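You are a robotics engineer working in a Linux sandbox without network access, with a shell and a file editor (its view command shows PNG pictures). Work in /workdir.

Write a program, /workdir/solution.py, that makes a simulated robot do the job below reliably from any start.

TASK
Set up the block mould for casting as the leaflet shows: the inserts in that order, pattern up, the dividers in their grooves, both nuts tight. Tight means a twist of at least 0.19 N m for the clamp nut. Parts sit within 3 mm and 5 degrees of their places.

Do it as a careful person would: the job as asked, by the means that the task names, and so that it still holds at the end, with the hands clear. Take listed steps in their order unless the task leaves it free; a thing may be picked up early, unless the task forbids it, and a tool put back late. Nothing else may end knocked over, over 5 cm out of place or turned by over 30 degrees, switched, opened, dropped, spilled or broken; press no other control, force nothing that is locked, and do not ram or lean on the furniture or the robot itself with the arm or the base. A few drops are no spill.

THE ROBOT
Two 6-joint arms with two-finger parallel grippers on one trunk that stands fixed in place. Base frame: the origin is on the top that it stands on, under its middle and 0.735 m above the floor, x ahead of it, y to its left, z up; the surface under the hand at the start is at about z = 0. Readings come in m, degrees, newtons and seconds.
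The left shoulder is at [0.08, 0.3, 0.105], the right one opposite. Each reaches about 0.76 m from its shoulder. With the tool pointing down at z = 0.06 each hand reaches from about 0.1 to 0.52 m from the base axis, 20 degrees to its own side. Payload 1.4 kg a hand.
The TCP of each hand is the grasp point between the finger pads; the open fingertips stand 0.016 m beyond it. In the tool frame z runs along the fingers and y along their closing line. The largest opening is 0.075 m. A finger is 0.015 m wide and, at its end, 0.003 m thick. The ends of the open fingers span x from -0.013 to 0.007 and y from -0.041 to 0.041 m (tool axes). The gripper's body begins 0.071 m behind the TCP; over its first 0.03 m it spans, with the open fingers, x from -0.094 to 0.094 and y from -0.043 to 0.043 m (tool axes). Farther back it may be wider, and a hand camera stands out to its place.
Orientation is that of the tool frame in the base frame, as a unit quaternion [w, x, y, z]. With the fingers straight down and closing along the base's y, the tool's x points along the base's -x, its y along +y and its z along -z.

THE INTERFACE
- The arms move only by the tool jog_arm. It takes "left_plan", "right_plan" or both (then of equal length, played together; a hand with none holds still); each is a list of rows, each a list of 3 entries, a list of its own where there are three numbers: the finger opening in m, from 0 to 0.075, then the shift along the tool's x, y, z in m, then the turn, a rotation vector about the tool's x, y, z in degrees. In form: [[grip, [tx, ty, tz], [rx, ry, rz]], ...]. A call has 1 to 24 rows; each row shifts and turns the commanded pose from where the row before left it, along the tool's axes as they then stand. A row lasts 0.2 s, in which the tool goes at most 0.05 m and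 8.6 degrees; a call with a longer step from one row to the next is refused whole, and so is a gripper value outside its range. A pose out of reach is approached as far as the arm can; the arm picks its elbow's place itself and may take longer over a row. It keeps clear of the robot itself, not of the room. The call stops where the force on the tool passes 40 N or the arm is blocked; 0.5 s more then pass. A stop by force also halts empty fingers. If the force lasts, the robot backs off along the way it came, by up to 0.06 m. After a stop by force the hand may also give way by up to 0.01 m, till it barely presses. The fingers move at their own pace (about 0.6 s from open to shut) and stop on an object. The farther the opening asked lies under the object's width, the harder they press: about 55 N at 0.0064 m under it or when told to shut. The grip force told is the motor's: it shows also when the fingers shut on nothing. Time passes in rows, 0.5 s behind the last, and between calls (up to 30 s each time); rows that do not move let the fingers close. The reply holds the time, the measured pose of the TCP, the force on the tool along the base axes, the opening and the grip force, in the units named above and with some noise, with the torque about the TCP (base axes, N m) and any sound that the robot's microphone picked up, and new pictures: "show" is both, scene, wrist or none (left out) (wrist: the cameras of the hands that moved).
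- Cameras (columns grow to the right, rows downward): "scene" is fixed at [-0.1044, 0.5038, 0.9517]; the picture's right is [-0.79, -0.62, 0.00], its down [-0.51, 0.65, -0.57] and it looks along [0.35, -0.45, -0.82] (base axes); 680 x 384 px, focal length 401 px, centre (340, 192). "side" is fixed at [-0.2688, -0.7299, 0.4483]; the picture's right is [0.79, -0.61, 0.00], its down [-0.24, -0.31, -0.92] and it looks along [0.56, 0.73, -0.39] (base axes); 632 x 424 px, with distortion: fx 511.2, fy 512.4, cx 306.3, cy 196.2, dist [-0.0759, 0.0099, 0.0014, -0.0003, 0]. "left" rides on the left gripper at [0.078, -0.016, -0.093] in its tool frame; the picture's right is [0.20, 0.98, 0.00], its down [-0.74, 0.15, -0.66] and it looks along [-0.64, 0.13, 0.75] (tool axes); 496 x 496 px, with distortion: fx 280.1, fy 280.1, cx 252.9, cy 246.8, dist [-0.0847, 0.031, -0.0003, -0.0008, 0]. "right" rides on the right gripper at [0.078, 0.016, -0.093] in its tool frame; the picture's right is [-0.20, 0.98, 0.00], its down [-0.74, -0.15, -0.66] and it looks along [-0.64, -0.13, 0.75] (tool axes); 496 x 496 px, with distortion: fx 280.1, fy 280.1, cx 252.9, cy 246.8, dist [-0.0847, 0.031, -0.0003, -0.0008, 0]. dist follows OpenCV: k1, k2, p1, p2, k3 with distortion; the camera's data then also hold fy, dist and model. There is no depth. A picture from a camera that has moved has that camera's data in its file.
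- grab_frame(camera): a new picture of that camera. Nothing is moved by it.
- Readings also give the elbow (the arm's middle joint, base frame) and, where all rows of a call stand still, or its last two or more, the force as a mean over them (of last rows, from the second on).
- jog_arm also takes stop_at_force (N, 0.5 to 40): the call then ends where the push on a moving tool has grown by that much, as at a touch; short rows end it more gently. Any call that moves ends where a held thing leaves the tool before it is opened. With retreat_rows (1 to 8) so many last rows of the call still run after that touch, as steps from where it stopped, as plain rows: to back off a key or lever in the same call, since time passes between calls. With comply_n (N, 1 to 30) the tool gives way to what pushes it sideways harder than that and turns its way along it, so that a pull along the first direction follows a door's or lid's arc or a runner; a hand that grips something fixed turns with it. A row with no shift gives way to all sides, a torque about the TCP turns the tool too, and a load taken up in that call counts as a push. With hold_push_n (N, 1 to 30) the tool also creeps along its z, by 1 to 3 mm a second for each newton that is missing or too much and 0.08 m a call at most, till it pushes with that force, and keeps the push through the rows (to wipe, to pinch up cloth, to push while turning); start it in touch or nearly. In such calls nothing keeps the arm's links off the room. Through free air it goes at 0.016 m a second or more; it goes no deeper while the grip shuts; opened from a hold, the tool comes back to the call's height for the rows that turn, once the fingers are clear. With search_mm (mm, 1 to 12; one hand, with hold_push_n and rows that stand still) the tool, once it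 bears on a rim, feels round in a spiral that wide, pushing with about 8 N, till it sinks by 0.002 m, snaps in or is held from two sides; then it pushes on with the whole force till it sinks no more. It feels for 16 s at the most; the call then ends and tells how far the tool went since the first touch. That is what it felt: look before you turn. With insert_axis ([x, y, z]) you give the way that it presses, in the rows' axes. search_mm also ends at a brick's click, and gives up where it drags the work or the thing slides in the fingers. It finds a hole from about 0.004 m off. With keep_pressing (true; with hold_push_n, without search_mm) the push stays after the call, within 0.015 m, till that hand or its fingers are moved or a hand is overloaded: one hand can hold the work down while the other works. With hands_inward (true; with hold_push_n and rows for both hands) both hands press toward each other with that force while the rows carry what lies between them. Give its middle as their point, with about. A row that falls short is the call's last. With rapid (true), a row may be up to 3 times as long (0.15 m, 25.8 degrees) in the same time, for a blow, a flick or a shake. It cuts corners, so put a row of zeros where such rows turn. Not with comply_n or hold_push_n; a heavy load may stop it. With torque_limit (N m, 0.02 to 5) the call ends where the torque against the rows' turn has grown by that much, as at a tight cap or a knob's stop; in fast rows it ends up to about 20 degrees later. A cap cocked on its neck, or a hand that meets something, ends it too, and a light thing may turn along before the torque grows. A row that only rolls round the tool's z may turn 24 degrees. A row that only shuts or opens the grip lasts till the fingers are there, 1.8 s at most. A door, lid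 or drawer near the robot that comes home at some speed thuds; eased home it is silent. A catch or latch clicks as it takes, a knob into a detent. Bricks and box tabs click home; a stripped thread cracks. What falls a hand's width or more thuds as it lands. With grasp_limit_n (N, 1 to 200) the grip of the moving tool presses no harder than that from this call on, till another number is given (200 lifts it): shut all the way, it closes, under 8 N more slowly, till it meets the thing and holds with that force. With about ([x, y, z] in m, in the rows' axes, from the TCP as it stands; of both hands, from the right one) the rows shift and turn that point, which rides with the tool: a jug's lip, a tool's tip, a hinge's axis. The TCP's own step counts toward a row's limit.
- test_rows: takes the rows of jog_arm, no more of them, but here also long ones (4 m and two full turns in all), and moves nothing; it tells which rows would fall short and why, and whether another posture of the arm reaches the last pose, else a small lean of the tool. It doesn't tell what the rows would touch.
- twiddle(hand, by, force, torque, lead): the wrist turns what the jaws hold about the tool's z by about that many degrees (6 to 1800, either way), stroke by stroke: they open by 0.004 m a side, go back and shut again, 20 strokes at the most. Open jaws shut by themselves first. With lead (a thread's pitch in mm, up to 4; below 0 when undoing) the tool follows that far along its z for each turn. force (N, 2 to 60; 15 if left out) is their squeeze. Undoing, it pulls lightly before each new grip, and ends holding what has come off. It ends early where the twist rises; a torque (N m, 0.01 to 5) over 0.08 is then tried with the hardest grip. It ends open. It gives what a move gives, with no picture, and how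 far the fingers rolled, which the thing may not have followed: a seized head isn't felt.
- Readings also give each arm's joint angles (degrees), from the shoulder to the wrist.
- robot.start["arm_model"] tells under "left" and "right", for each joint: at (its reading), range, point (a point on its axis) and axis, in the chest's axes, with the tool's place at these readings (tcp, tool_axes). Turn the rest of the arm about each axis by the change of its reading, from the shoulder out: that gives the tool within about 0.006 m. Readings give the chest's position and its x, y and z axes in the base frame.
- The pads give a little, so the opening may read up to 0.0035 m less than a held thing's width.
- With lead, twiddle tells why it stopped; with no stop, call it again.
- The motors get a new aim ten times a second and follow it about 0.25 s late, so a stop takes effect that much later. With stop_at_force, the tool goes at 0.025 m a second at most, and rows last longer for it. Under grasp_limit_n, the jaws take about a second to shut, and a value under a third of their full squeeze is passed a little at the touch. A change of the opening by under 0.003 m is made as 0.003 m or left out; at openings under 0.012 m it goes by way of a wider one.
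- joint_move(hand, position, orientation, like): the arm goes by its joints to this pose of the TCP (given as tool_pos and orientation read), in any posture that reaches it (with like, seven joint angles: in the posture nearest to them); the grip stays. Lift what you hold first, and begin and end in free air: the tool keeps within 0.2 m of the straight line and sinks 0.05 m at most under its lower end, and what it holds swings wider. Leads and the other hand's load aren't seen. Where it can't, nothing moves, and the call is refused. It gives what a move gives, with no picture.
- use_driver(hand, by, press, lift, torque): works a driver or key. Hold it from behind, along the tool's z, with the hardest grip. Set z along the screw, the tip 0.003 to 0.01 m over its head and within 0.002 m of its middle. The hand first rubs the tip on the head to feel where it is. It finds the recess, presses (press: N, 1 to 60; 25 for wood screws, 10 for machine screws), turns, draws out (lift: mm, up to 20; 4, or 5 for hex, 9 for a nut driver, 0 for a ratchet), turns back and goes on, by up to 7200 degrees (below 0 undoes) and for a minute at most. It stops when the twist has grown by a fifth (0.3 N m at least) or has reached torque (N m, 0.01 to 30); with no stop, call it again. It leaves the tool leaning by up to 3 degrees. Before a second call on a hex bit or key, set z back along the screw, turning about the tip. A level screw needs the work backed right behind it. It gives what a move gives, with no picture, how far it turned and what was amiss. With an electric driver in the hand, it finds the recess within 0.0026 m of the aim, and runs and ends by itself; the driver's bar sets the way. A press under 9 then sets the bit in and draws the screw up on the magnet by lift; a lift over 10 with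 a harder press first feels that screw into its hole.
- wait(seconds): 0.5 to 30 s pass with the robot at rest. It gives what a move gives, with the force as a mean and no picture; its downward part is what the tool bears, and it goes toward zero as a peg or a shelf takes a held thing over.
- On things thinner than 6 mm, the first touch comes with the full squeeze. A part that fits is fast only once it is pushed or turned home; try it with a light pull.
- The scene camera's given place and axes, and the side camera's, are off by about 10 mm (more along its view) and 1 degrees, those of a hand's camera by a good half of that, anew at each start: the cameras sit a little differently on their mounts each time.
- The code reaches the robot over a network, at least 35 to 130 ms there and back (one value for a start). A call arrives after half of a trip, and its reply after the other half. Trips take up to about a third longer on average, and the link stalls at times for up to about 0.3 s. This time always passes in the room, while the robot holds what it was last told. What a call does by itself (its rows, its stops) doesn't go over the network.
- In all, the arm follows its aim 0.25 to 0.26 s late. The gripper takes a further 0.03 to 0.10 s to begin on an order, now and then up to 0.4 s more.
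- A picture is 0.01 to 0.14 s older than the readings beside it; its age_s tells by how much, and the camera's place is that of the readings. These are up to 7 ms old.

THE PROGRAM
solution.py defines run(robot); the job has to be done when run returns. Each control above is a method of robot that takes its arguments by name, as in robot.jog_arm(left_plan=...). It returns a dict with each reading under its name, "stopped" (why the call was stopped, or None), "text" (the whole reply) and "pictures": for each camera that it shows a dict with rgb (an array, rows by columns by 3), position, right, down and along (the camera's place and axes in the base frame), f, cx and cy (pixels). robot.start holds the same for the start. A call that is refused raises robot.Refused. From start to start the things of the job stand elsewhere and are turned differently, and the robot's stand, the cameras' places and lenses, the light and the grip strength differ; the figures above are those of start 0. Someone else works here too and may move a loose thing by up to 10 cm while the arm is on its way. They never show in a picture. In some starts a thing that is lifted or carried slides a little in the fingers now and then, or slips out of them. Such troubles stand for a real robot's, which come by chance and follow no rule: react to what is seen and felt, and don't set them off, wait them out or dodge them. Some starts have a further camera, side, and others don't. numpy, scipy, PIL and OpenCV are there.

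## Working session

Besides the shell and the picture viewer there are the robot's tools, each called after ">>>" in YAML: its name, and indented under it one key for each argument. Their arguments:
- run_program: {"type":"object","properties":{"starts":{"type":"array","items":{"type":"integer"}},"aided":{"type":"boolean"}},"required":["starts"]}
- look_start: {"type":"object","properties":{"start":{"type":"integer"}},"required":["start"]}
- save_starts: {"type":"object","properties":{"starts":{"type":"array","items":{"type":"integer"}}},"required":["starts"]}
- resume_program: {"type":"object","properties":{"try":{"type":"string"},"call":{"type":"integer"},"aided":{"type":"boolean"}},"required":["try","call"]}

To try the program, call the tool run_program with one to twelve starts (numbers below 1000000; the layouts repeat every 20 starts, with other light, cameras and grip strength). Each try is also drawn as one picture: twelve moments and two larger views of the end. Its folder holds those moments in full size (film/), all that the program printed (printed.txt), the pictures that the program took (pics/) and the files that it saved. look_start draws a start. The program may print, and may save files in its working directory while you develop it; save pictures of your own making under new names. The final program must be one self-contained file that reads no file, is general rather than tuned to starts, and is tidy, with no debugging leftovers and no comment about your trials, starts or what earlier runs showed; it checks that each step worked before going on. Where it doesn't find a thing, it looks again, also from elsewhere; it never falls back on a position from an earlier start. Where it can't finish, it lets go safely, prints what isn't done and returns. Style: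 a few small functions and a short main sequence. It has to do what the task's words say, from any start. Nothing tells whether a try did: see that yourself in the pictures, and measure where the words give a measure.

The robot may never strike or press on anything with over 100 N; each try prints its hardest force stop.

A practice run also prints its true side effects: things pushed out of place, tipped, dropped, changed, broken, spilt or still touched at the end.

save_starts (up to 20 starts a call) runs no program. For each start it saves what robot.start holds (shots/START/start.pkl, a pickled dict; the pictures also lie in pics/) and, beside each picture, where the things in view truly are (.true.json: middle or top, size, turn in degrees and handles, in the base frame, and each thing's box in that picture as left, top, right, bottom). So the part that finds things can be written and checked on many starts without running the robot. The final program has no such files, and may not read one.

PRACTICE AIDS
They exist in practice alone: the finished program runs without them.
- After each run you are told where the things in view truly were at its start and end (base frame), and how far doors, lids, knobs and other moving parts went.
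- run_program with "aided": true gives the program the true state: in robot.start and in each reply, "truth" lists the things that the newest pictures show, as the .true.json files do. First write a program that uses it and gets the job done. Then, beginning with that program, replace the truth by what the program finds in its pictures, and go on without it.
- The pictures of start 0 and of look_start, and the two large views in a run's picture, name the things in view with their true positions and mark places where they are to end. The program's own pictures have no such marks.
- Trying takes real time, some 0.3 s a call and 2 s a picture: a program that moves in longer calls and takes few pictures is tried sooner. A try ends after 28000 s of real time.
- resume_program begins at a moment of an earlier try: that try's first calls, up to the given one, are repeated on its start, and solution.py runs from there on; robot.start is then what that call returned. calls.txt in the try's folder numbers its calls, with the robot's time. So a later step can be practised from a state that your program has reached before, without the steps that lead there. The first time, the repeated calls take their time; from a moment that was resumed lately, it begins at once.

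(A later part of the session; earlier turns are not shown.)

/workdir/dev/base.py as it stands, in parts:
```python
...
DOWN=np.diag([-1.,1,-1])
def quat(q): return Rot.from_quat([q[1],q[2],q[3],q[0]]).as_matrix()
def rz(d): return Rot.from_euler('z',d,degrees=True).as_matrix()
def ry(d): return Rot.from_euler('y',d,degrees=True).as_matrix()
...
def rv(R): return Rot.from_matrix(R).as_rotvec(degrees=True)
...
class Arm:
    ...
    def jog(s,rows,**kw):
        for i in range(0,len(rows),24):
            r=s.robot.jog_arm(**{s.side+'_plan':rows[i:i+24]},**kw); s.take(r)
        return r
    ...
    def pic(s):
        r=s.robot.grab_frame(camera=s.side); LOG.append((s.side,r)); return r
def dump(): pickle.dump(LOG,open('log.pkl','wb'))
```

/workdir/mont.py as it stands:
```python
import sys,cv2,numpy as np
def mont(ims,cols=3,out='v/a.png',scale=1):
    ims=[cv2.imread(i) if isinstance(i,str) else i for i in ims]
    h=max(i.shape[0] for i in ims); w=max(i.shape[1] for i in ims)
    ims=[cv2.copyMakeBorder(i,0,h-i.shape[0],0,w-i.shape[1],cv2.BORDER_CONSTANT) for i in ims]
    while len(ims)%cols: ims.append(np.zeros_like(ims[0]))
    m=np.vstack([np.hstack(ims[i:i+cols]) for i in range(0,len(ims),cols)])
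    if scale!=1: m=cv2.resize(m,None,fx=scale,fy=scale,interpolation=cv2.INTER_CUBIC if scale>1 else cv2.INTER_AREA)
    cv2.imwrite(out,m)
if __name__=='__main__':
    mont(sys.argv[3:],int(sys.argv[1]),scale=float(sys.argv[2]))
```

View /workdir/v/a.png

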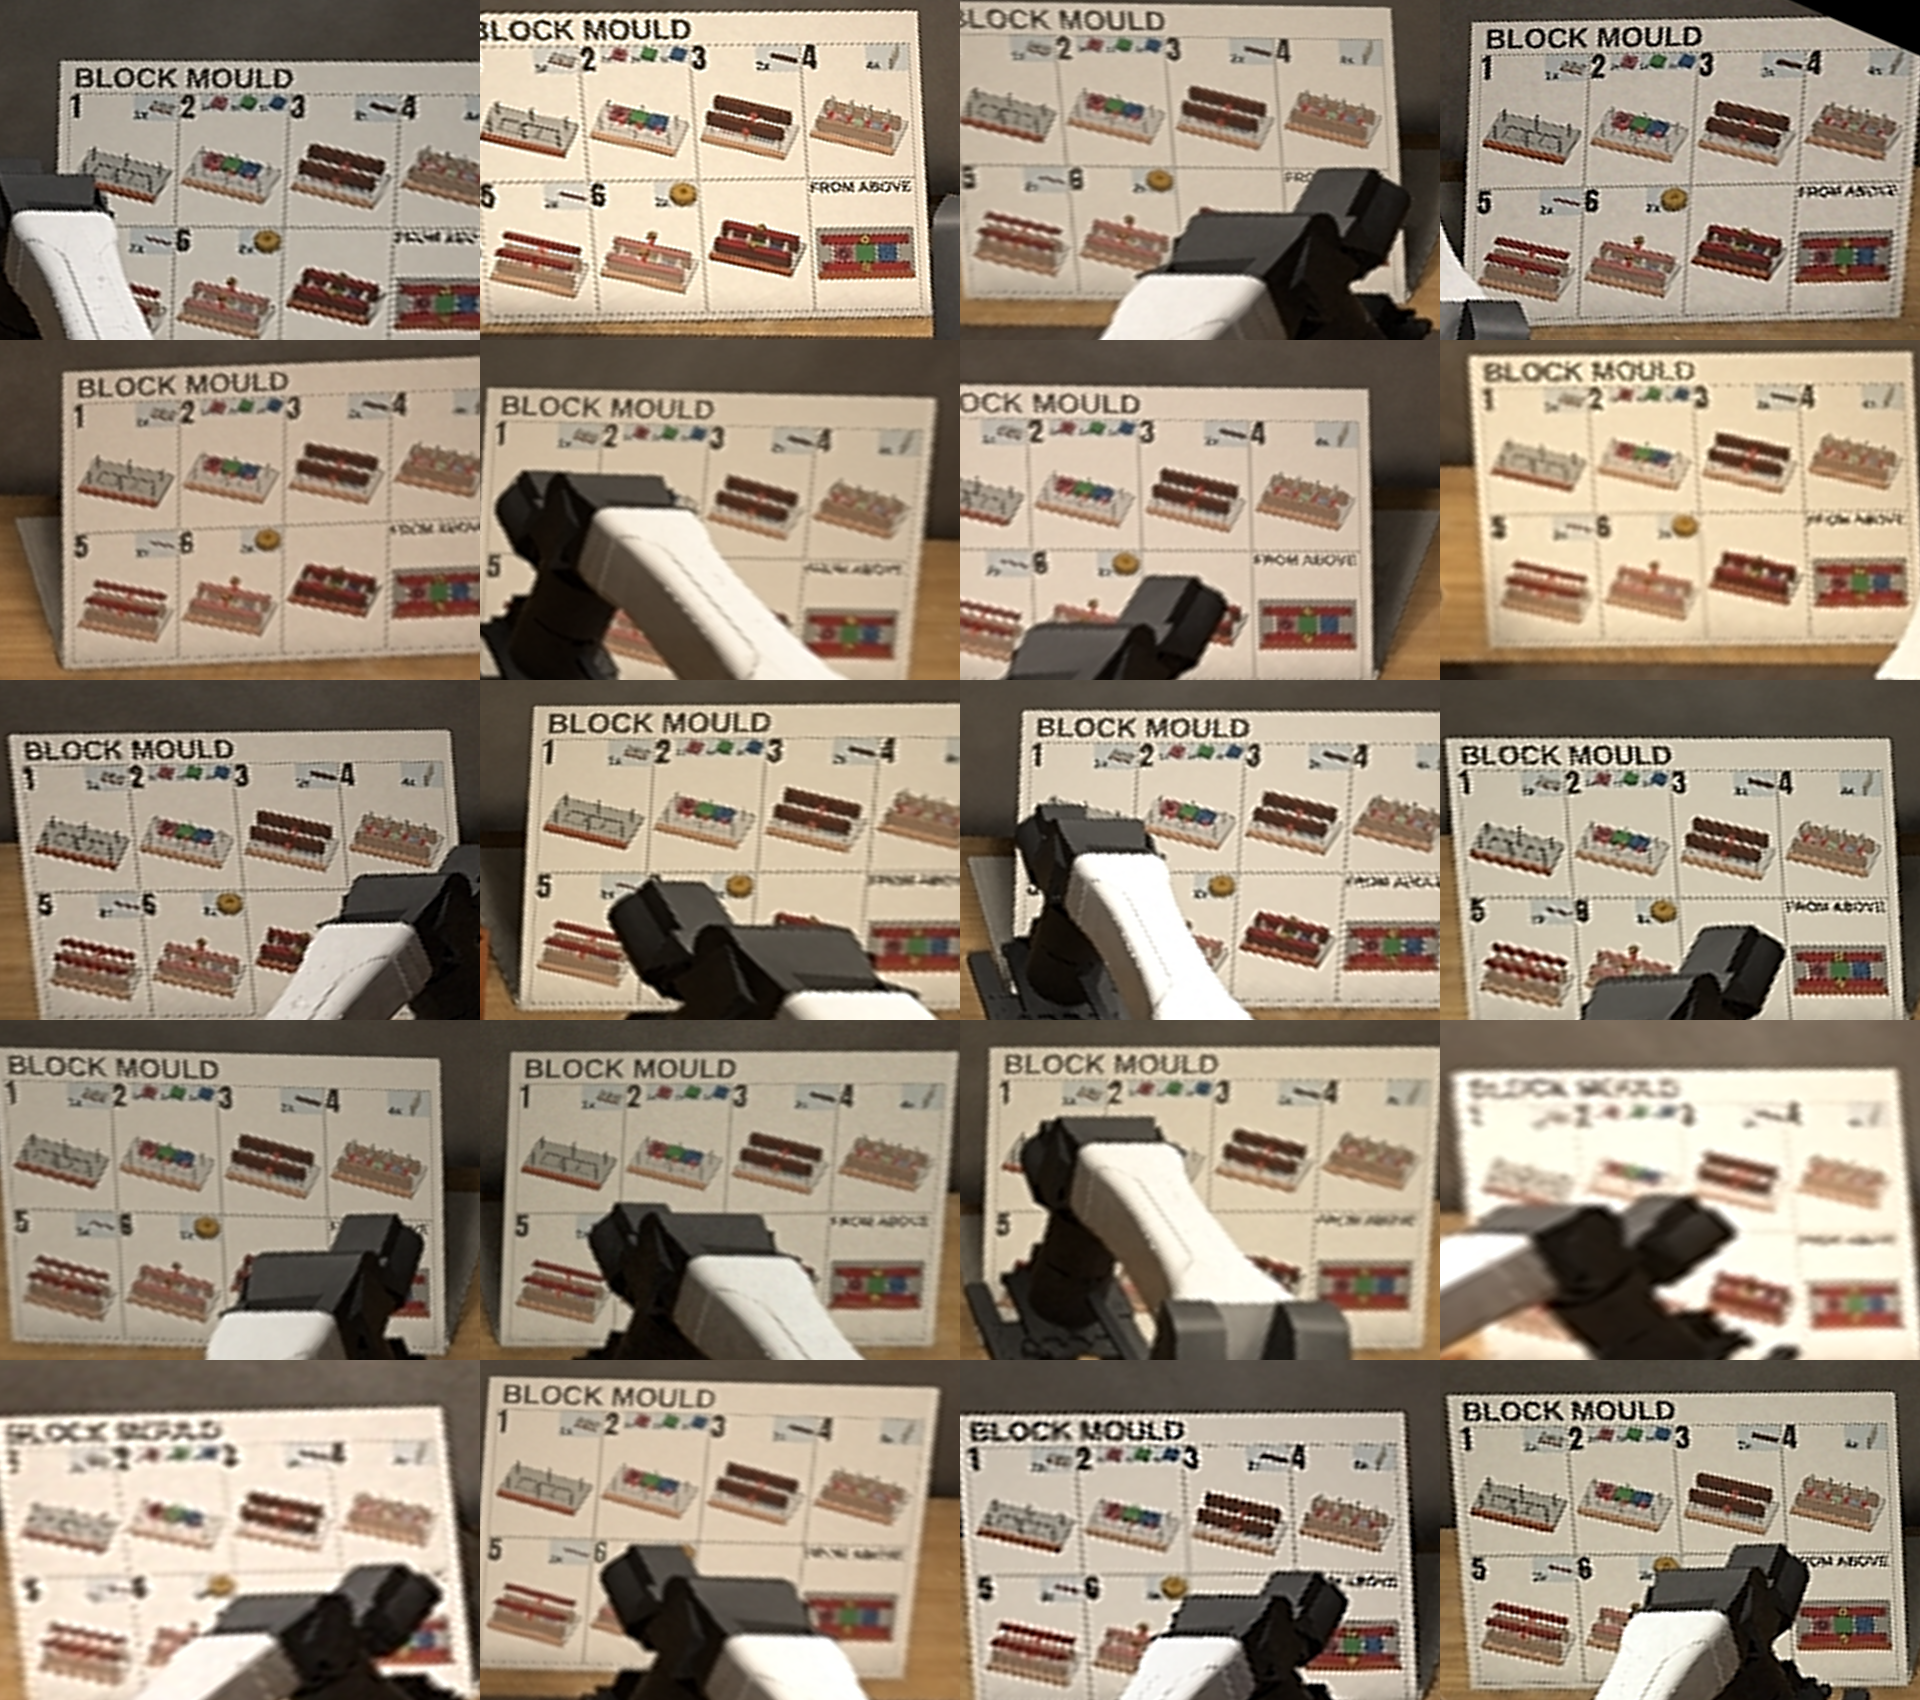

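```bash
cd /workdir; cat > dev/kin.py <<'E'
class Chain:
    def __init__(s,start,side):
        m=start['arm_model'][side]; k=[0,1,3,4,5,6]
        s.at=np.array(m['at'])[k]; s.lim=np.array(m['range'])[k]
        c=np.array(start['chest position'])
        s.pt=np.array(m['point'])[k]+c; s.ax=np.array(m['axis'])[k]; s.ax/=np.linalg.norm(s.ax,axis=1)[:,None]
        s.tcp=np.array(m['tcp'])+c; s.R0=Rot.from_matrix(np.array(m['tool_axes']).T).as_matrix()
    def fk(s,q,jac=False):
        Rs=Rot.from_rotvec(s.ax*np.radians(q-s.at)[:,None]).as_matrix()
        R=np.eye(3);t=np.zeros(3);A=[];P=[]
        for i in range(6):
            A.append(R@s.ax[i]);P.append(R@s.pt[i]+t)
            t=R@(s.pt[i]-Rs[i]@s.pt[i])+t;R=R@Rs[i]
        p=R@s.tcp+t;R=R@s.R0
        if jac:
            A=np.array(A);return p,R,np.vstack([np.cross(A,p-np.array(P)).T,A.T])
        return p,R
    def ik(s,p,R,q=None):
        if q is None:
            q=s.at.copy(); 
            az=np.degrees(np.arctan2(p[1]-s.pt[0,1],p[0]-s.pt[0,0])); q[0]=az*s.ax[0,2]
            p0,R0=s.fk(q); x=R0.T@R[:,0]
            q[5]+=np.degrees(np.arctan2(x[1],x[0]))*np.sign(s.ax[5]@s.R0[:,2])
        q=q.copy()
        for i in range(40):
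            a,B,J=s.fk(q,True)
            e=np.r_[p-a,0.2*Rot.from_matrix(R@B.T).as_rotvec()];J[3:]*=0.2
            if np.linalg.norm(e)<1e-4: return q,min((q-s.lim[:,0]).min(),(s.lim[:,1]-q).min())
            d=np.degrees(np.linalg.solve(J.T@J+1e-5*np.eye(6),J.T@e))
            q+=d*min(1,25/np.abs(d).max()); q[2]=max(q[2],0.5)
        return q,-99
E
cat > t.py <<'E'
exec(open('dev/base.py').read());exec(open('dev/kin.py').read())
log=pickle.load(open('runs/003_start0/log.pkl','rb'))
st=log[0][1]
C=Chain(st,'left')
for s,r in log[2:]:
    if 'left_joint angles' in r:
        q=np.array(r['left_joint angles'])[[0,1,3,4,5,6]]
        p,R=C.fk(q)
        print(q,np.round((p-r['left_tool_pos'])*1000,1),np.round(rv(R@quat(r['left_orientation']).T),2))
for tilt in (0,5,10,15,20,30,45):
    print('tilt',tilt)
    for z in (0.02,0.06,0.08,0.1,0.12,0.14,0.16,0.2,0.25):
        rr=[r for r in np.arange(0.0,0.75,0.01) if C.ik(np.array([0.06+r,0.3,z]),ry(-tilt)@DOWN)[1]>1]
        print('  z',z,(round(min(rr),2),round(max(rr),2)) if rr else None,end='')
    print()
print([t for t in log[5][1]['truth']][:2], log[5][1].keys())
E
python3 t.py
```

```text
[ 0.5 23.  71.4 87.3 89.4  0.7] [-0.  -0.2 -0.3] [-0.02  0.1  -0.02]
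[ 0.5 23.  71.4 87.2 89.4  0.7] [ 0.1 -0.5 -0.3] [-0.02  0.12 -0.02]
[ 0.4 23.  71.4 87.2 89.4  0.7] [ 0.1  0.1 -0.4] [-0.02  0.12  0.08]
[ 45.3  31.9  34.1  82.3 117.5  37. ] [ 0.1  0.1 -0. ] [ 0.06 -0.03  0.04]
[ 25.6  45.5  16.3  81.  107.2  20.5] [ 0.  -0.1  0.7] [-0.01 -0.06 -0.01]
[ 21.3  24.9  77.5  39.5 103.3  16.5] [-0.1  0.3 -0.2] [ 0.04 -0.03  0.07]
[ 26.5  51.5  18.2  74.3 105.6  20.2] [ 0.1 -0.4 -0.6] [0.01 0.09 0.02]
[ 32.9  36.8  57.4  49.2 110.8  26.3] [ 0.2  0.2 -0.7] [0.12 0.11 0.15]
[ 34.5  56.1  17.2  73.1 111.6  28. ] [ 0.  -0.  -0.5] [ 0.01  0.03 -0.02]
[ 35.4  55.4  16.8  71.4 111.9  28.9] [ 0.  -0.6  0.1] [-0.02 -0.08 -0.08]
[ 35.4  56.   16.4  71.7 111.9  28.9] [ 0.  -0.3  0.6] [ 0.02 -0.04 -0.05]
[ 35.7  56.3  16.1  71.8 112.1  29.2] [0.3 0.1 0.2] [ 0.01 -0.05 -0.01]
[ 45.   37.5  28.4  85.5 116.8  37.1] [ 0.2  0.1 -0.3] [-0.06  0.05  0.01]
[ 45.   37.3  27.1  87.2 116.7  37.7] [ 0.   0.1 -0.2] [ 0.02 -0.    0.07]
[ 44.   36.4  37.   87.3 108.3  40.1] [-0.  -0.   0.1] [ 0.07  0.01 -0.04]
[31.3 30.2 70.3 80.3 89.6 32.3] [ 0.4 -0.3 -0.2] [-0.04 -0.02 -0.02]
[ 58.6   9.2  96.6  57.  114.4  54.1] [-0.2 -0.  -0.4] [ 0.02  0.01 -0.03]
tilt 0
  z 0.02 (np.float64(0.0), np.float64(0.46))  z 0.06 (np.float64(0.01), np.float64(0.44))  z 0.08 (np.float64(0.03), np.float64(0.42))  z 0.1 (np.float64(0.04), np.float64(0.4))  z 0.12 (np.float64(0.07), np.float64(0.38))  z 0.14 (np.float64(0.1), np.float64(0.35))  z 0.16 (np.float64(0.14), np.float64(0.31))  z 0.2 None  z 0.25 None
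tilt 5
  z 0.02 (np.float64(0.01), np.float64(0.48))  z 0.06 (np.float64(0.02), np.float64(0.47))  z 0.08 (np.float64(0.03), np.float64(0.45))  z 0.1 (np.float64(0.04), np.float64(0.44))  z 0.12 (np.float64(0.06), np.float64(0.42))  z 0.14 (np.float64(0.08), np.float64(0.4))  z 0.16 (np.float64(0.11), np.float64(0.37))  z 0.2 None  z 0.25 None
tilt 10
  z 0.02 (np.float64(0.01), np.float64(0.5))  z 0.06 (np.float64(0.02), np.float64(0.49))  z 0.08 (np.float64(0.03), np.float64(0.48))  z 0.1 (np.float64(0.04), np.float64(0.47))  z 0.12 (np.float64(0.06), np.float64(0.45))  z 0.14 (np.float64(0.08), np.float64(0.43))  z 0.16 (np.float64(0.1), np.float64(0.41))  z 0.2 (np.float64(0.17), np.float64(0.33))  z 0.25 None
tilt 15
  z 0.02 (np.float64(0.01), np.float64(0.53))  z 0.06 (np.float64(0.02), np.float64(0.51))  z 0.08 (np.float64(0.03), np.float64(0.5))  z 0.1 (np.float64(0.04), np.float64(0.49))  z 0.12 (np.float64(0.05), np.float64(0.48))  z 0.14 (np.float64(0.07), np.float64(0.47))  z 0.16 (np.float64(0.09), np.float64(0.45))  z 0.2 (np.float64(0.14), np.float64(0.39))  z 0.25 None
tilt 20
  z 0.02 (np.float64(0.02), np.float64(0.55))  z 0.06 (np.float64(0.03), np.float64(0.53))  z 0.08 (np.float64(0.03), np.float64(0.53))  z 0.1 (np.float64(0.04), np.float64(0.52))  z 0.12 (np.float64(0.05), np.float64(0.5))  z 0.14 (np.float64(0.06), np.float64(0.49))  z 0.16 (np.float64(0.08), np.float64(0.48))  z 0.2 (np.float64(0.12), np.float64(0.44))  z 0.25 (np.float64(0.22), np.float64(0.33))
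tilt 30
  z 0.02 (np.float64(0.06), np.float64(0.59))  z 0.06 (np.float64(0.03), np.float64(0.58))  z 0.08 (np.float64(0.04), np.float64(0.57))  z 0.1 (np.float64(0.04), np.float64(0.56))  z 0.12 (np.float64(0.05), np.float64(0.55))  z 0.14 (np.float64(0.05), np.float64(0.54))  z 0.16 (np.float64(0.06), np.float64(0.53))  z 0.2 (np.float64(0.09), np.float64(0.5))  z 0.25 (np.float64(0.14), np.float64(0.45))
tilt 45
  z 0.02 (np.float64(0.13), np.float64(0.66))  z 0.06 (np.float64(0.11), np.float64(0.65))  z 0.08 (np.float64(0.09), np.float64(0.64))  z 0.1 (np.float64(0.07), np.float64(0.63))  z 0.12 (np.float64(0.05), np.float64(0.62))  z 0.14 (np.float64(0.04), np.float64(0.61))  z 0.16 (np.float64(0.05), np.float64(0.6))  z 0.2 (np.float64(0.06), np.float64(0.58))  z 0.25 (np.float64(0.08), np.float64(0.54))
[{'name': 'flower insert', 'centre': [0.171, 0.205, 0.019], 'size': [0.049, 0.049, 0.019], 'yaw': -82.0, 'tilt': 0, 'foot_top_z': [0.009, 0.028]}, {'name': 'pyramid insert', 'centre': [0.162, 0.373, 0.017], 'size': [0.049, 0.049, 0.019], 'yaw': 146.0, 'tilt': 14, 'foot_top_z': [0.0, 0.034]}] dict_keys(['stopped', 'text', 'taken', 'truth', 'pictures'])
```

```bash
cd /workdir; cat > dev/e2.py <<'E'
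def pose(yaw,pitch): return rz(yaw)@ry(-pitch)@DOWN
def q6(A): return np.array(A.r[A.side+'_joint angles'])[[0,1,3,4,5,6]]
def safe_go(A,C,p,R,**kw):
    q0=q6(A); q1,m=C.ik(np.array(p),R)
    if m<1.5: print('unreach',p); return False
    n=int(max(2,np.abs(q1-q0).max()/5))
    rows=[];pc,Rc=A.p,A.R
    for i in range(1,n+1):
        a,B=C.fk(q0+(q1-q0)*i/n)
        rows.append([A.grip,list(map(float,Rc.T@(a-pc))),list(map(float,rv(Rc.T@B)))]);pc,Rc=a,B
    rows=[[g,[x/2 for x in t],[x/2 for x in w]] for g,t,w in rows for _ in range(2)] if max(np.linalg.norm(r[2]) for r in rows)>8.5 or max(np.linalg.norm(r[1]) for r in rows)>.049 else rows
    r=A.jog(rows)
    print(A.side,np.round(p,3),'err',np.round((A.p-p)*1000,1),np.round(rv(A.R@R.T),2),r['stopped'],r[A.side+'_contact_force'])
    return True
def view(A,C,X,yaw,pitch,dist,row=0.0):
    R=pose(yaw,pitch)
    cam=np.array([0.078,0,-0.093]); d=np.array([-np.sin(np.radians(row)),0,np.cos(np.radians(row))])
    p=np.array(X)-R@(cam+d*dist)
    if p[2]<0.105: print('low',p); return
    if safe_go(A,C,p,R): A.pic()
def run(robot):
    L=Arm(robot,'left'); R=Arm(robot,'right')
    CL,CR=Chain(robot.start,'left'),Chain(robot.start,'right')
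    T={t['name']:t for t in robot.start['truth']}
    b=np.array(T['mould base']['centre']); b[2]=0.03
    # small steps
    safe_go(L,CL,[0.33,0.2,0.13],pose(-20,15))
    for ax in range(3):
        for st in (0.0005,)*4+(-0.0005,)*6+(0.002,)*2+(-0.002,)*2:
            d=np.zeros(3);d[ax]=st;p0=L.p;R0=L.R
            L.jog([[0.075,list(map(float,L.R.T@d)),[0,0,0]]])
            print(ax,st*1000,np.round((L.p-p0)*1000,1),np.round(rv(L.R@R0.T),2),L.r['left_contact_force'],L.r['left_joint angles'])
    for A,C,sg in ((L,CL,1),(R,CR,-1)):
        for yaw,pitch,dist,row,dy in ((0,15,0.25,18,0),(-45,20,0.25,18,0),(-90,10,0.27,18,0),(-90,25,0.25,20,0),(-30,45,0.25,18,0),(0,25,0.21,15,0.06),(0,25,0.21,15,-0.03),(20,20,0.25,18,0),(-60,60,0.25,20,0),(-120,10,0.25,20,0),(-45,15,0.3,18,0)):
            view(A,C,b+[0,dy*sg,0],yaw*sg,pitch,dist,row)
        safe_go(A,C,[0.33,0.3*sg,0.15],pose(0,15))
    for t in robot.start['truth']:
        if t['name'] in ('grooved rail','ring insert','flower insert','pyramid insert'):
            c=np.array(t['centre']); A,C=(L,CL) if c[1]>0 else (R,CR)
            az=np.degrees(np.arctan2(c[1]-0.3*np.sign(c[1]),c[0]-0.06))
            for yaw,pitch,dist,row in ((az,15,0.2,20),(az+60,10,0.21,22),(az-60,10,0.21,22)):
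                view(A,C,c,yaw,pitch,dist,row)
    for c in ([0.26,-0.27,0.03],[0.41,-0.29,0.02],[0.355,-0.449,0.011],[0.16,-0.415,0.01]):
        az=np.degrees(np.arctan2(c[1]+0.3,c[0]-0.06))
        for yaw,pitch,dist,row in ((az,15,0.2,20),(az+70,15,0.21,22),(az-70,15,0.21,22)):
            view(R,CR,c,yaw,pitch,dist,row)
    dump()
E
cat dev/base.py dev/kin.py dev/e2.py > solution.py
```

```text
(no output)
```

>>> run_program:
  starts: [0]
  aided: true

```text
start 0: the program ran to its end; ended at 184 s after 129 calls; force stops 0; side effects: none; picture: runs/004_start0/film.png
truly, at the start (base frame, m): flower insert middle [0.171, 0.205, 0.019], turned -82.0 degrees; pyramid insert middle [0.162, 0.373, 0.017], turned 146.0 degrees; ring insert middle [0.15, -0.075, 0.014], turned 90.0 degrees; grooved rail middle [0.341, 0.423, 0.029], turned -85.0 degrees; clamp bar middle [0.38, -0.29, 0.021], turned -91.0 degrees; grooved rail middle [0.506, 0.352, 0.029], turned 165.0 degrees; clamp bar middle [0.44, -0.29, 0.021], turned -89.0 degrees; divider middle [0.26, -0.205, 0.029], turned -90.0 degrees; divider middle [0.26, -0.25, 0.029], turned -90.0 degrees; divider middle [0.26, -0.295, 0.029], turned -90.0 degrees; divider middle [0.26, -0.34, 0.029], turned -90.0 degrees; clamp nut middle [0.16, -0.415, 0.01], turned 81.0 degrees; clamp nut middle [0.355, -0.449, 0.011], turned -164.0 degrees; mould base middle [0.33, 0.01, 0.045], turned -90.0 degrees; block mould work board middle [0.35, 0.01, 0.011], turned -90.0 degrees; leaflet middle [0.653, -0.005, 0.133], turned -90.0 degrees
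truly, at the end (base frame, m): flower insert middle [0.171, 0.205, 0.019], turned -82.0 degrees; pyramid insert middle [0.162, 0.373, 0.017], turned 146.0 degrees; ring insert middle [0.15, -0.075, 0.014], turned 90.0 degrees; grooved rail middle [0.341, 0.423, 0.029], turned -85.0 degrees; clamp bar middle [0.38, -0.29, 0.021], turned -91.0 degrees; grooved rail middle [0.506, 0.352, 0.029], turned 165.0 degrees; clamp bar middle [0.44, -0.29, 0.021], turned -89.0 degrees; divider middle [0.26, -0.205, 0.029], turned -90.0 degrees; divider middle [0.26, -0.25, 0.029], turned -90.0 degrees; divider middle [0.26, -0.295, 0.029], turned -90.0 degrees; divider middle [0.26, -0.34, 0.029], turned -90.0 degrees; clamp nut middle [0.16, -0.415, 0.01], turned 81.0 degrees; clamp nut middle [0.355, -0.449, 0.011], turned -164.0 degrees; leaflet middle [0.653, -0.005, 0.133], turned -90.0 degrees; mould base middle [0.33, 0.01, 0.045], turned -90.0 degrees; block mould work board middle [0.35, 0.01, 0.011], turned -90.0 degrees
-0.01774374  0.16846379]
right [ 0.285 -0.035  0.212] err [ 0.3  3.6 -9.6] [-1.54 -0.29 -0.62] None [0.6, 0.7, -0.9]
right [ 0.33 -0.3   0.15] err [-1.8 -2.4  2.4] [ 0.26  0.64 -0.2 ] None [2.4, -0.3, 0.2]
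left [0.159 0.215 0.113] err [ 3.1 -2.   4.6] [-1.48 -0.9  -0.45] None [0.4, 0.5, -0.7]
left [0.154 0.199 0.119] err [-1.6  2.7 -6.3] [0.39 0.64 0.03] None [0.8, -0.2, -0.5]
left [0.174 0.223 0.119] err [-1.2  0.9  0.3] [1.15 0.27 0.84] None [-0.2, -1.2, -0.4]
left [0.15  0.364 0.111] err [ 11.7 -25.2   5.4] [ -0.49   2.22 -30.13] None [0.5, -0.1, 0.3]
left [0.164 0.355 0.117] err [ -2.6 -15.9  -0.5] [  2.6   -1.69 -90.12] None [0.3, -0.4, 0.4]
left [0.145 0.381 0.117] err [-0.8  1.8 -4.7] [0.36 0.2  1.04] None [-1.0, -1.9, -1.9]
right [ 0.144 -0.089  0.108] err [-1.6 -0.4  2.1] [0.52 0.31 0.65] None [-0.2, -0.6, 0.0]
right [ 0.161 -0.089  0.114] err [ 2.   0.3 -1.3] [ 0.22 -1.03 -0.43] None [-0.6, -1.8, -0.6]
right [ 0.132 -0.078  0.114] err [-0.5 -0.4  0.6] [0.12 0.58 0.45] None [-0.9, -0.9, -1.2]
left [0.327 0.417 0.123] err [-4.1 -1.8  3.3] [-0.73  0.07 -0.58] None [-1.6, -0.5, -1.6]
left [0.339 0.405 0.129] err [3.3 0.9 1.3] [ 0.34 -1.13  0.4 ] None [-0.8, 0.2, -0.7]
left [0.326 0.434 0.129] err [ 0.2 -0.2 -0.2] [0.56 0.65 0.48] None [-0.2, -0.8, -0.3]
left [0.491 0.35  0.123] err [-3.5  0.2  2.8] [-0.69  0.35 -0.73] None [-3.3, -0.1, -1.8]
unreach [0.49873948 0.33518151 0.12904754]
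unreach [0.49506502 0.36669705 0.12904754]
right [ 0.245 -0.272  0.124] err [-1.4  0.1  2.9] [-0.83  0.08 -0.54] None [1.6, 1.5, 0.9]
right [ 0.255 -0.296  0.128] err [ 1.4 -0.5 -3.5] [-0.02 -0.48  0.19] None [0.5, 1.0, -0.4]
right [ 0.247 -0.246  0.128] err [-1.3 -0.3 -0.3] [1.05 0.77 0.31] None [1.9, -0.3, 0.0]
right [ 0.395 -0.29   0.114] err [-4.2 -0.1  4.3] [-0.84 -0.19 -0.48] None [-1.8, -0.6, -0.5]
right [ 0.402 -0.316  0.118] err [4.6 0.2 1.6] [-0.07 -0.81  0.2 ] None [-1.9, 0.7, -0.7]
right [ 0.4   -0.265  0.118] err [-0.2 -0.1 -1.6] [1.15 0.62 0.1 ] None [2.0, 0.1, 0.2]
right [ 0.341 -0.442  0.105] err [-0.3  0.6  1.3] [-0.64  0.62 -0.13] None [2.3, -1.2, 1.5]
right [ 0.335 -0.467  0.109] err [-0.1 -1.2  2.1] [-0.62 -0.95 -0.  ] None [-1.0, 1.0, -0.4]
right [ 0.358 -0.422  0.109] err [-0.1  0.3 -0.3] [ 1.15 -0.26  0.36] None [-0.8, 0.5, -0.7]
low [ 0.14995856 -0.40345235  0.10418719]
right [ 0.135 -0.425  0.108] err [ 2.4 -3.1  1.8] [-1.09  0.68 -0.57] None [0.4, -0.3, 0.9]
right [ 0.173 -0.391  0.108] err [0.8 4.1 1.4] [ 0.66 -1.01  0.2 ] None [0.0, 0.1, 0.9]
```

```bash
cd /workdir; head -68 runs/004_start0/printed.txt | cut -c1-150; python3 -c "
from mont import *
import glob
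fs=sorted(glob.glob('runs/004_start0/pics/*.png'))[4:]
print(len(fs),[f[-13:] for f in fs])
mont([cv2.imread(f)[::-1,::-1] for f in fs[:16]],4)
mont([cv2.imread(f)[::-1,::-1] for f in fs[-24:]],5,'v/b.png',0.8)
"
```

```text
left [0.33 0.2  0.13] err [0.1 0.5 0.9] [-0.28  0.58 -0.03] None [2.3, -0.3, 0.6]
0 0.5 [-0.2 -0.1 -0.1] [0. 0. 0.] [0.9, 0.5, 0.5] [20.0, -0.4, 0.0, 103.0, 63.0, 89.5, 0.0]
0 0.5 [ 0.3 -0.1 -0.2] [0. 0. 0.] [0.1, -0.5, -0.2] [20.0, -0.4, 0.0, 103.0, 62.9, 89.5, 0.0]
0 0.5 [0.1 0.  0. ] [0. 0. 0.] [0.6, -0.3, 0.2] [20.0, -0.4, 0.0, 103.0, 62.9, 89.5, 0.0]
0 0.5 [-0.1  0.   0. ] [ 0.01 -0.   -0.11] [-0.8, -0.2, 1.1] [20.0, -0.4, 0.0, 103.0, 62.9, 89.5, 0.0]
0 -0.5 [0. 0. 0.] [0. 0. 0.] [0.8, 0.1, -0.1] [20.0, -0.4, 0.0, 103.0, 62.9, 89.5, 0.0]
0 -0.5 [0. 0. 0.] [0. 0. 0.] [0.0, -0.6, -0.2] [20.0, -0.4, 0.0, 103.0, 62.9, 89.5, 0.0]
0 -0.5 [-0.1  0.   0. ] [0. 0. 0.] [0.3, -0.2, 0.1] [20.0, -0.4, 0.0, 103.0, 62.9, 89.5, 0.0]
0 -0.5 [ 0.  -0.1  0. ] [0. 0. 0.] [0.7, 0.8, 0.6] [20.0, -0.4, 0.0, 103.0, 62.8, 89.5, 0.0]
0 -0.5 [0. 0. 0.] [0. 0. 0.] [1.0, -0.4, 0.8] [20.0, -0.4, 0.0, 103.0, 62.8, 89.5, 0.0]
0 -0.5 [-1.1 -0.3 -0.9] [ 0.03  0.11 -0.11] [1.5, -0.5, -0.2] [20.1, -0.5, 0.0, 103.3, 62.8, 89.5, 0.0]
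0 2.0 [0.2 0.2 0.1] [-0.01  0.    0.11] [-0.8, 0.0, -1.4] [20.1, -0.5, 0.0, 103.3, 62.8, 89.5, 0.0]
0 2.0 [0.7 0.4 0. ] [0. 0. 0.] [-0.8, -0.4, 0.9] [20.0, -0.5, 0.0, 103.3, 62.7, 89.5, 0.0]
0 -2.0 [-0.3 -0.5  0. ] [-0.01 -0.11 -0.11] [0.7, -0.4, 0.1] [20.1, -0.5, 0.0, 103.3, 62.7, 89.5, 0.0]
0 -2.0 [-0.4 -0.2 -0.2] [0. 0. 0.] [1.8, 0.8, 0.0] [20.1, -0.6, 0.0, 103.3, 62.7, 89.5, 0.0]
1 0.5 [0.  0.1 0.1] [0. 0. 0.] [0.8, -0.8, 1.1] [20.1, -0.6, 0.0, 103.4, 62.7, 89.5, 0.0]
1 0.5 [-0.1  0.7 -0.6] [0.01 0.11 0.11] [1.1, 0.1, 0.3] [20.0, -0.6, 0.0, 103.5, 62.6, 89.5, 0.0]
1 0.5 [0. 0. 0.] [0. 0. 0.] [1.2, -0.2, 0.6] [20.0, -0.6, 0.0, 103.5, 62.6, 89.5, 0.0]
1 0.5 [0.  0.2 0. ] [-0.02 -0.11  0.  ] [1.2, -0.6, 0.1] [20.0, -0.6, 0.0, 103.5, 62.6, 89.5, 0.0]
1 -0.5 [0. 0. 0.] [0. 0. 0.] [1.2, -0.4, 0.8] [20.0, -0.6, 0.0, 103.6, 62.6, 89.5, 0.0]
1 -0.5 [-0.1 -0.2  0. ] [0. 0. 0.] [0.8, -0.3, -0.5] [20.0, -0.6, 0.0, 103.6, 62.6, 89.5, 0.0]
1 -0.5 [-0.2 -0.5  0. ] [ 0.03  0.11 -0.11] [1.3, 0.2, 0.1] [20.1, -0.6, 0.0, 103.6, 62.6, 89.5, 0.1]
1 -0.5 [0. 0. 0.] [0. 0. 0.] [0.7, -0.1, -0.2] [20.1, -0.6, 0.0, 103.6, 62.6, 89.5, 0.0]
1 -0.5 [-0.4 -0.5  0. ] [ 0.01 -0.   -0.11] [0.8, 0.0, -0.6] [20.2, -0.6, 0.0, 103.6, 62.6, 89.5, 0.1]
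1 -0.5 [ 0.  -0.1  0. ] [0. 0. 0.] [0.6, 0.8, 0.9] [20.2, -0.6, 0.0, 103.6, 62.6, 89.5, 0.1]
1 2.0 [0.1 0.5 0. ] [-0.01  0.    0.11] [0.0, -0.9, 0.9] [20.1, -0.6, 0.0, 103.6, 62.6, 89.5, 0.0]
1 2.0 [ 0.4  1.  -0.1] [-0.05 -0.11  0.23] [2.0, 0.1, 0.3] [19.9, -0.7, 0.0, 103.6, 62.6, 89.5, 0.0]
1 -2.0 [-0.2 -0.7  0.1] [ 0.05  0.11 -0.23] [0.8, 0.7, 0.7] [20.1, -0.7, 0.0, 103.6, 62.6, 89.6, 0.0]
1 -2.0 [-0.4 -0.6  0. ] [0. 0. 0.] [0.6, 0.9, 0.7] [20.2, -0.7, 0.0, 103.6, 62.6, 89.6, 0.1]
2 0.5 [-0.1 -0.2  0.1] [0. 0. 0.] [0.3, -0.2, 0.2] [20.3, -0.7, 0.0, 103.6, 62.6, 89.5, 0.1]
2 0.5 [0. 0. 0.] [0. 0. 0.] [0.7, 1.0, 0.2] [20.3, -0.7, 0.0, 103.6, 62.6, 89.5, 0.1]
2 0.5 [0.1 0.1 0. ] [0. 0. 0.] [-0.3, 0.6, -0.5] [20.2, -0.7, 0.0, 103.6, 62.6, 89.5, 0.0]
2 0.5 [ 0.  -0.1  0.1] [0. 0. 0.] [0.1, -0.3, -0.7] [20.3, -0.7, 0.0, 103.6, 62.6, 89.5, 0.1]
2 -0.5 [0. 0. 0.] [0. 0. 0.] [0.0, 0.2, -0.6] [20.3, -0.7, 0.0, 103.6, 62.6, 89.6, 0.1]
2 -0.5 [0. 0. 0.] [0. 0. 0.] [0.0, -0.2, -0.6] [20.3, -0.7, 0.0, 103.6, 62.6, 89.6, 0.1]
2 -0.5 [-0.2 -0.3  0. ] [0. 0. 0.] [0.5, 1.5, -0.2] [20.3, -0.7, 0.0, 103.6, 62.6, 89.6, 0.1]
2 -0.5 [0.1 0.  0. ] [0. 0. 0.] [2.0, 0.0, -0.4] [20.3, -0.7, 0.0, 103.6, 62.6, 89.6, 0.1]
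2 -0.5 [0. 0. 0.] [0. 0. 0.] [-0.1, 0.6, -0.4] [20.3, -0.7, 0.0, 103.6, 62.6, 89.6, 0.1]
2 -0.5 [0.3 0.1 0.2] [-0.13 -0.11 -0.03] [-0.4, 0.7, 0.1] [20.3, -0.7, 0.0, 103.6, 62.5, 89.6, 0.1]
2 2.0 [0.  0.1 0. ] [0. 0. 0.] [-0.2, 0.2, -0.6] [20.3, -0.7, 0.0, 103.6, 62.6, 89.6, 0.1]
2 2.0 [-0.1 -0.1  0.1] [0. 0. 0.] [0.5, 0.2, -0.4] [20.3, -0.7, 0.0, 103.6, 62.6, 89.6, 0.1]
2 -2.0 [ 0.1 -0.1  0. ] [0. 0. 0.] [1.0, -0.5, 0.5] [20.4, -0.7, 0.0, 103.6, 62.5, 89.6, 0.1]
2 -2.0 [ 0.5  0.  -0.4] [-0.02 -0.11  0.  ] [0.3, 0.5, 0.0] [20.3, -0.7, 0.0, 103.7, 62.3, 89.6, 0.1]
left [0.293 0.01  0.17 ] err [ 0.4 -0.3 -1. ] [-0.23 -0.4  -0.03] None [1.0, -1.2, 0.5]
left [0.295 0.045 0.166] err [ 0.3 -1.3 -2.4] [1.36 0.05 0.61] None [-1.2, 0.0, -1.2]
unreach [0.33       0.04379304 0.19035329]
left [0.33  0.077 0.155] err [ 1.8 -1.1  0.3] [-0.58 -0.25 -0.03] None [1.5, -1.3, -0.3]
left [0.242 0.061 0.133] err [-1.7  2.3  1.6] [ 0.08  0.51 -0.76] None [0.7, -0.9, 1.5]
left [0.305 0.07  0.14 ] err [-0.9  0.9  0.4] [ 0.14 -1.02 -0.09] None [-0.8, 0.2, 0.1]
left [ 0.305 -0.02   0.14 ] err [1.8 1.2 2.9] [-1.13  0.63  0.34] None [-1.6, 2.9, -1.2]
left [ 0.284 -0.007  0.166] err [ 0.3 -0.4 -0.1] [ 0.6  -0.12 -0.03] None [0.8, 0.8, -0.8]
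low [0.26666921 0.11969214 0.09446203]
unreach [0.34601786 0.03774374 0.16846379]
left [0.285 0.055 0.212] err [-0.6 -2.1 -4.2] [0.87 0.5  0.64] None [-0.2, -0.5, 0.6]
left [0.33 0.3  0.15] err [-0.1 -1.1 -1.1] [-0.07 -0.06 -0.36] None [-0.4, -0.1, 0.1]
right [0.293 0.01  0.17 ] err [-2.9  1.6 -8.8] [-0.54  0.99  0.62] None [-0.1, -0.8, -1.2]
right [ 0.295 -0.025  0.166] err [ 2.  -1.1  5.1] [-0.42 -0.78 -1.14] None [0.8, 0.8, 1.0]
unreach [ 0.33       -0.02379304  0.19035329]
right [ 0.33  -0.057  0.155] err [2.  1.6 2.2] [ 0.58 -0.64  0.27] None [0.9, 2.0, -0.2]
right [ 0.242 -0.041  0.133] err [-2.  -2.1  0.4] [-0.47  1.16  0.69] None [0.3, 0.9, 0.4]
right [ 0.305 -0.05   0.14 ] err [-0.7 -2.3  2.7] [ 0.72 -1.35 -0.07] None [-2.1, -1.2, -1.0]
right [0.305 0.04  0.14 ] err [1.9 1.4 2. ] [0.7  0.76 0.04] None [-0.4, -2.2, -0.4]
unreach [0.28413222 0.02669451 0.16628885]
low [ 0.26666921 -0.09969214  0.09446203]
unreach [ 0.34601786 -0.01774374  0.16846379]
right [ 0.285 -0.035  0.212] err [ 0.3  3.6 -9.6] [-1.54 -0.29 -0.62] None [0.6, 0.7, -0.9]
right [ 0.33 -0.3   0.15] err [-1.8 -2.4  2.4] [ 0.26  0.64 -0.2 ] None [2.4, -0.3, 0.2]
left [0.159 0.215 0.113] err [ 3.1 -2.   4.6] [-1.48 -0.9  -0.45] None [0.4, 0.5, -0.7]
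39 ['/051_left.png', '/054_left.png', '/056_left.png', '/059_left.png', '/061_left.png', '/063_left.png', '/066_left.png', '/068_left.png', '072_right.png', '075_right.png', '077_right.png', '080_right.png', '082_right.png', '084_right.png', '087_right.png', '/091_left.png', '/093_left.png', '/096_left.png', '/100_left.png', '/102_left.png', '/104_left.png', '107_right.png', '109_right.png', '112_right.png', '/114_left.png', '/117_left.png', '/119_left.png', '/122_left.png', '124_right.png', '127_right.png', '131_right.png', '133_right.png', '136_right.png', '139_right.png', '142_right.png', '144_right.png', '148_right.png', '152_right.png', '155_right.png']
```

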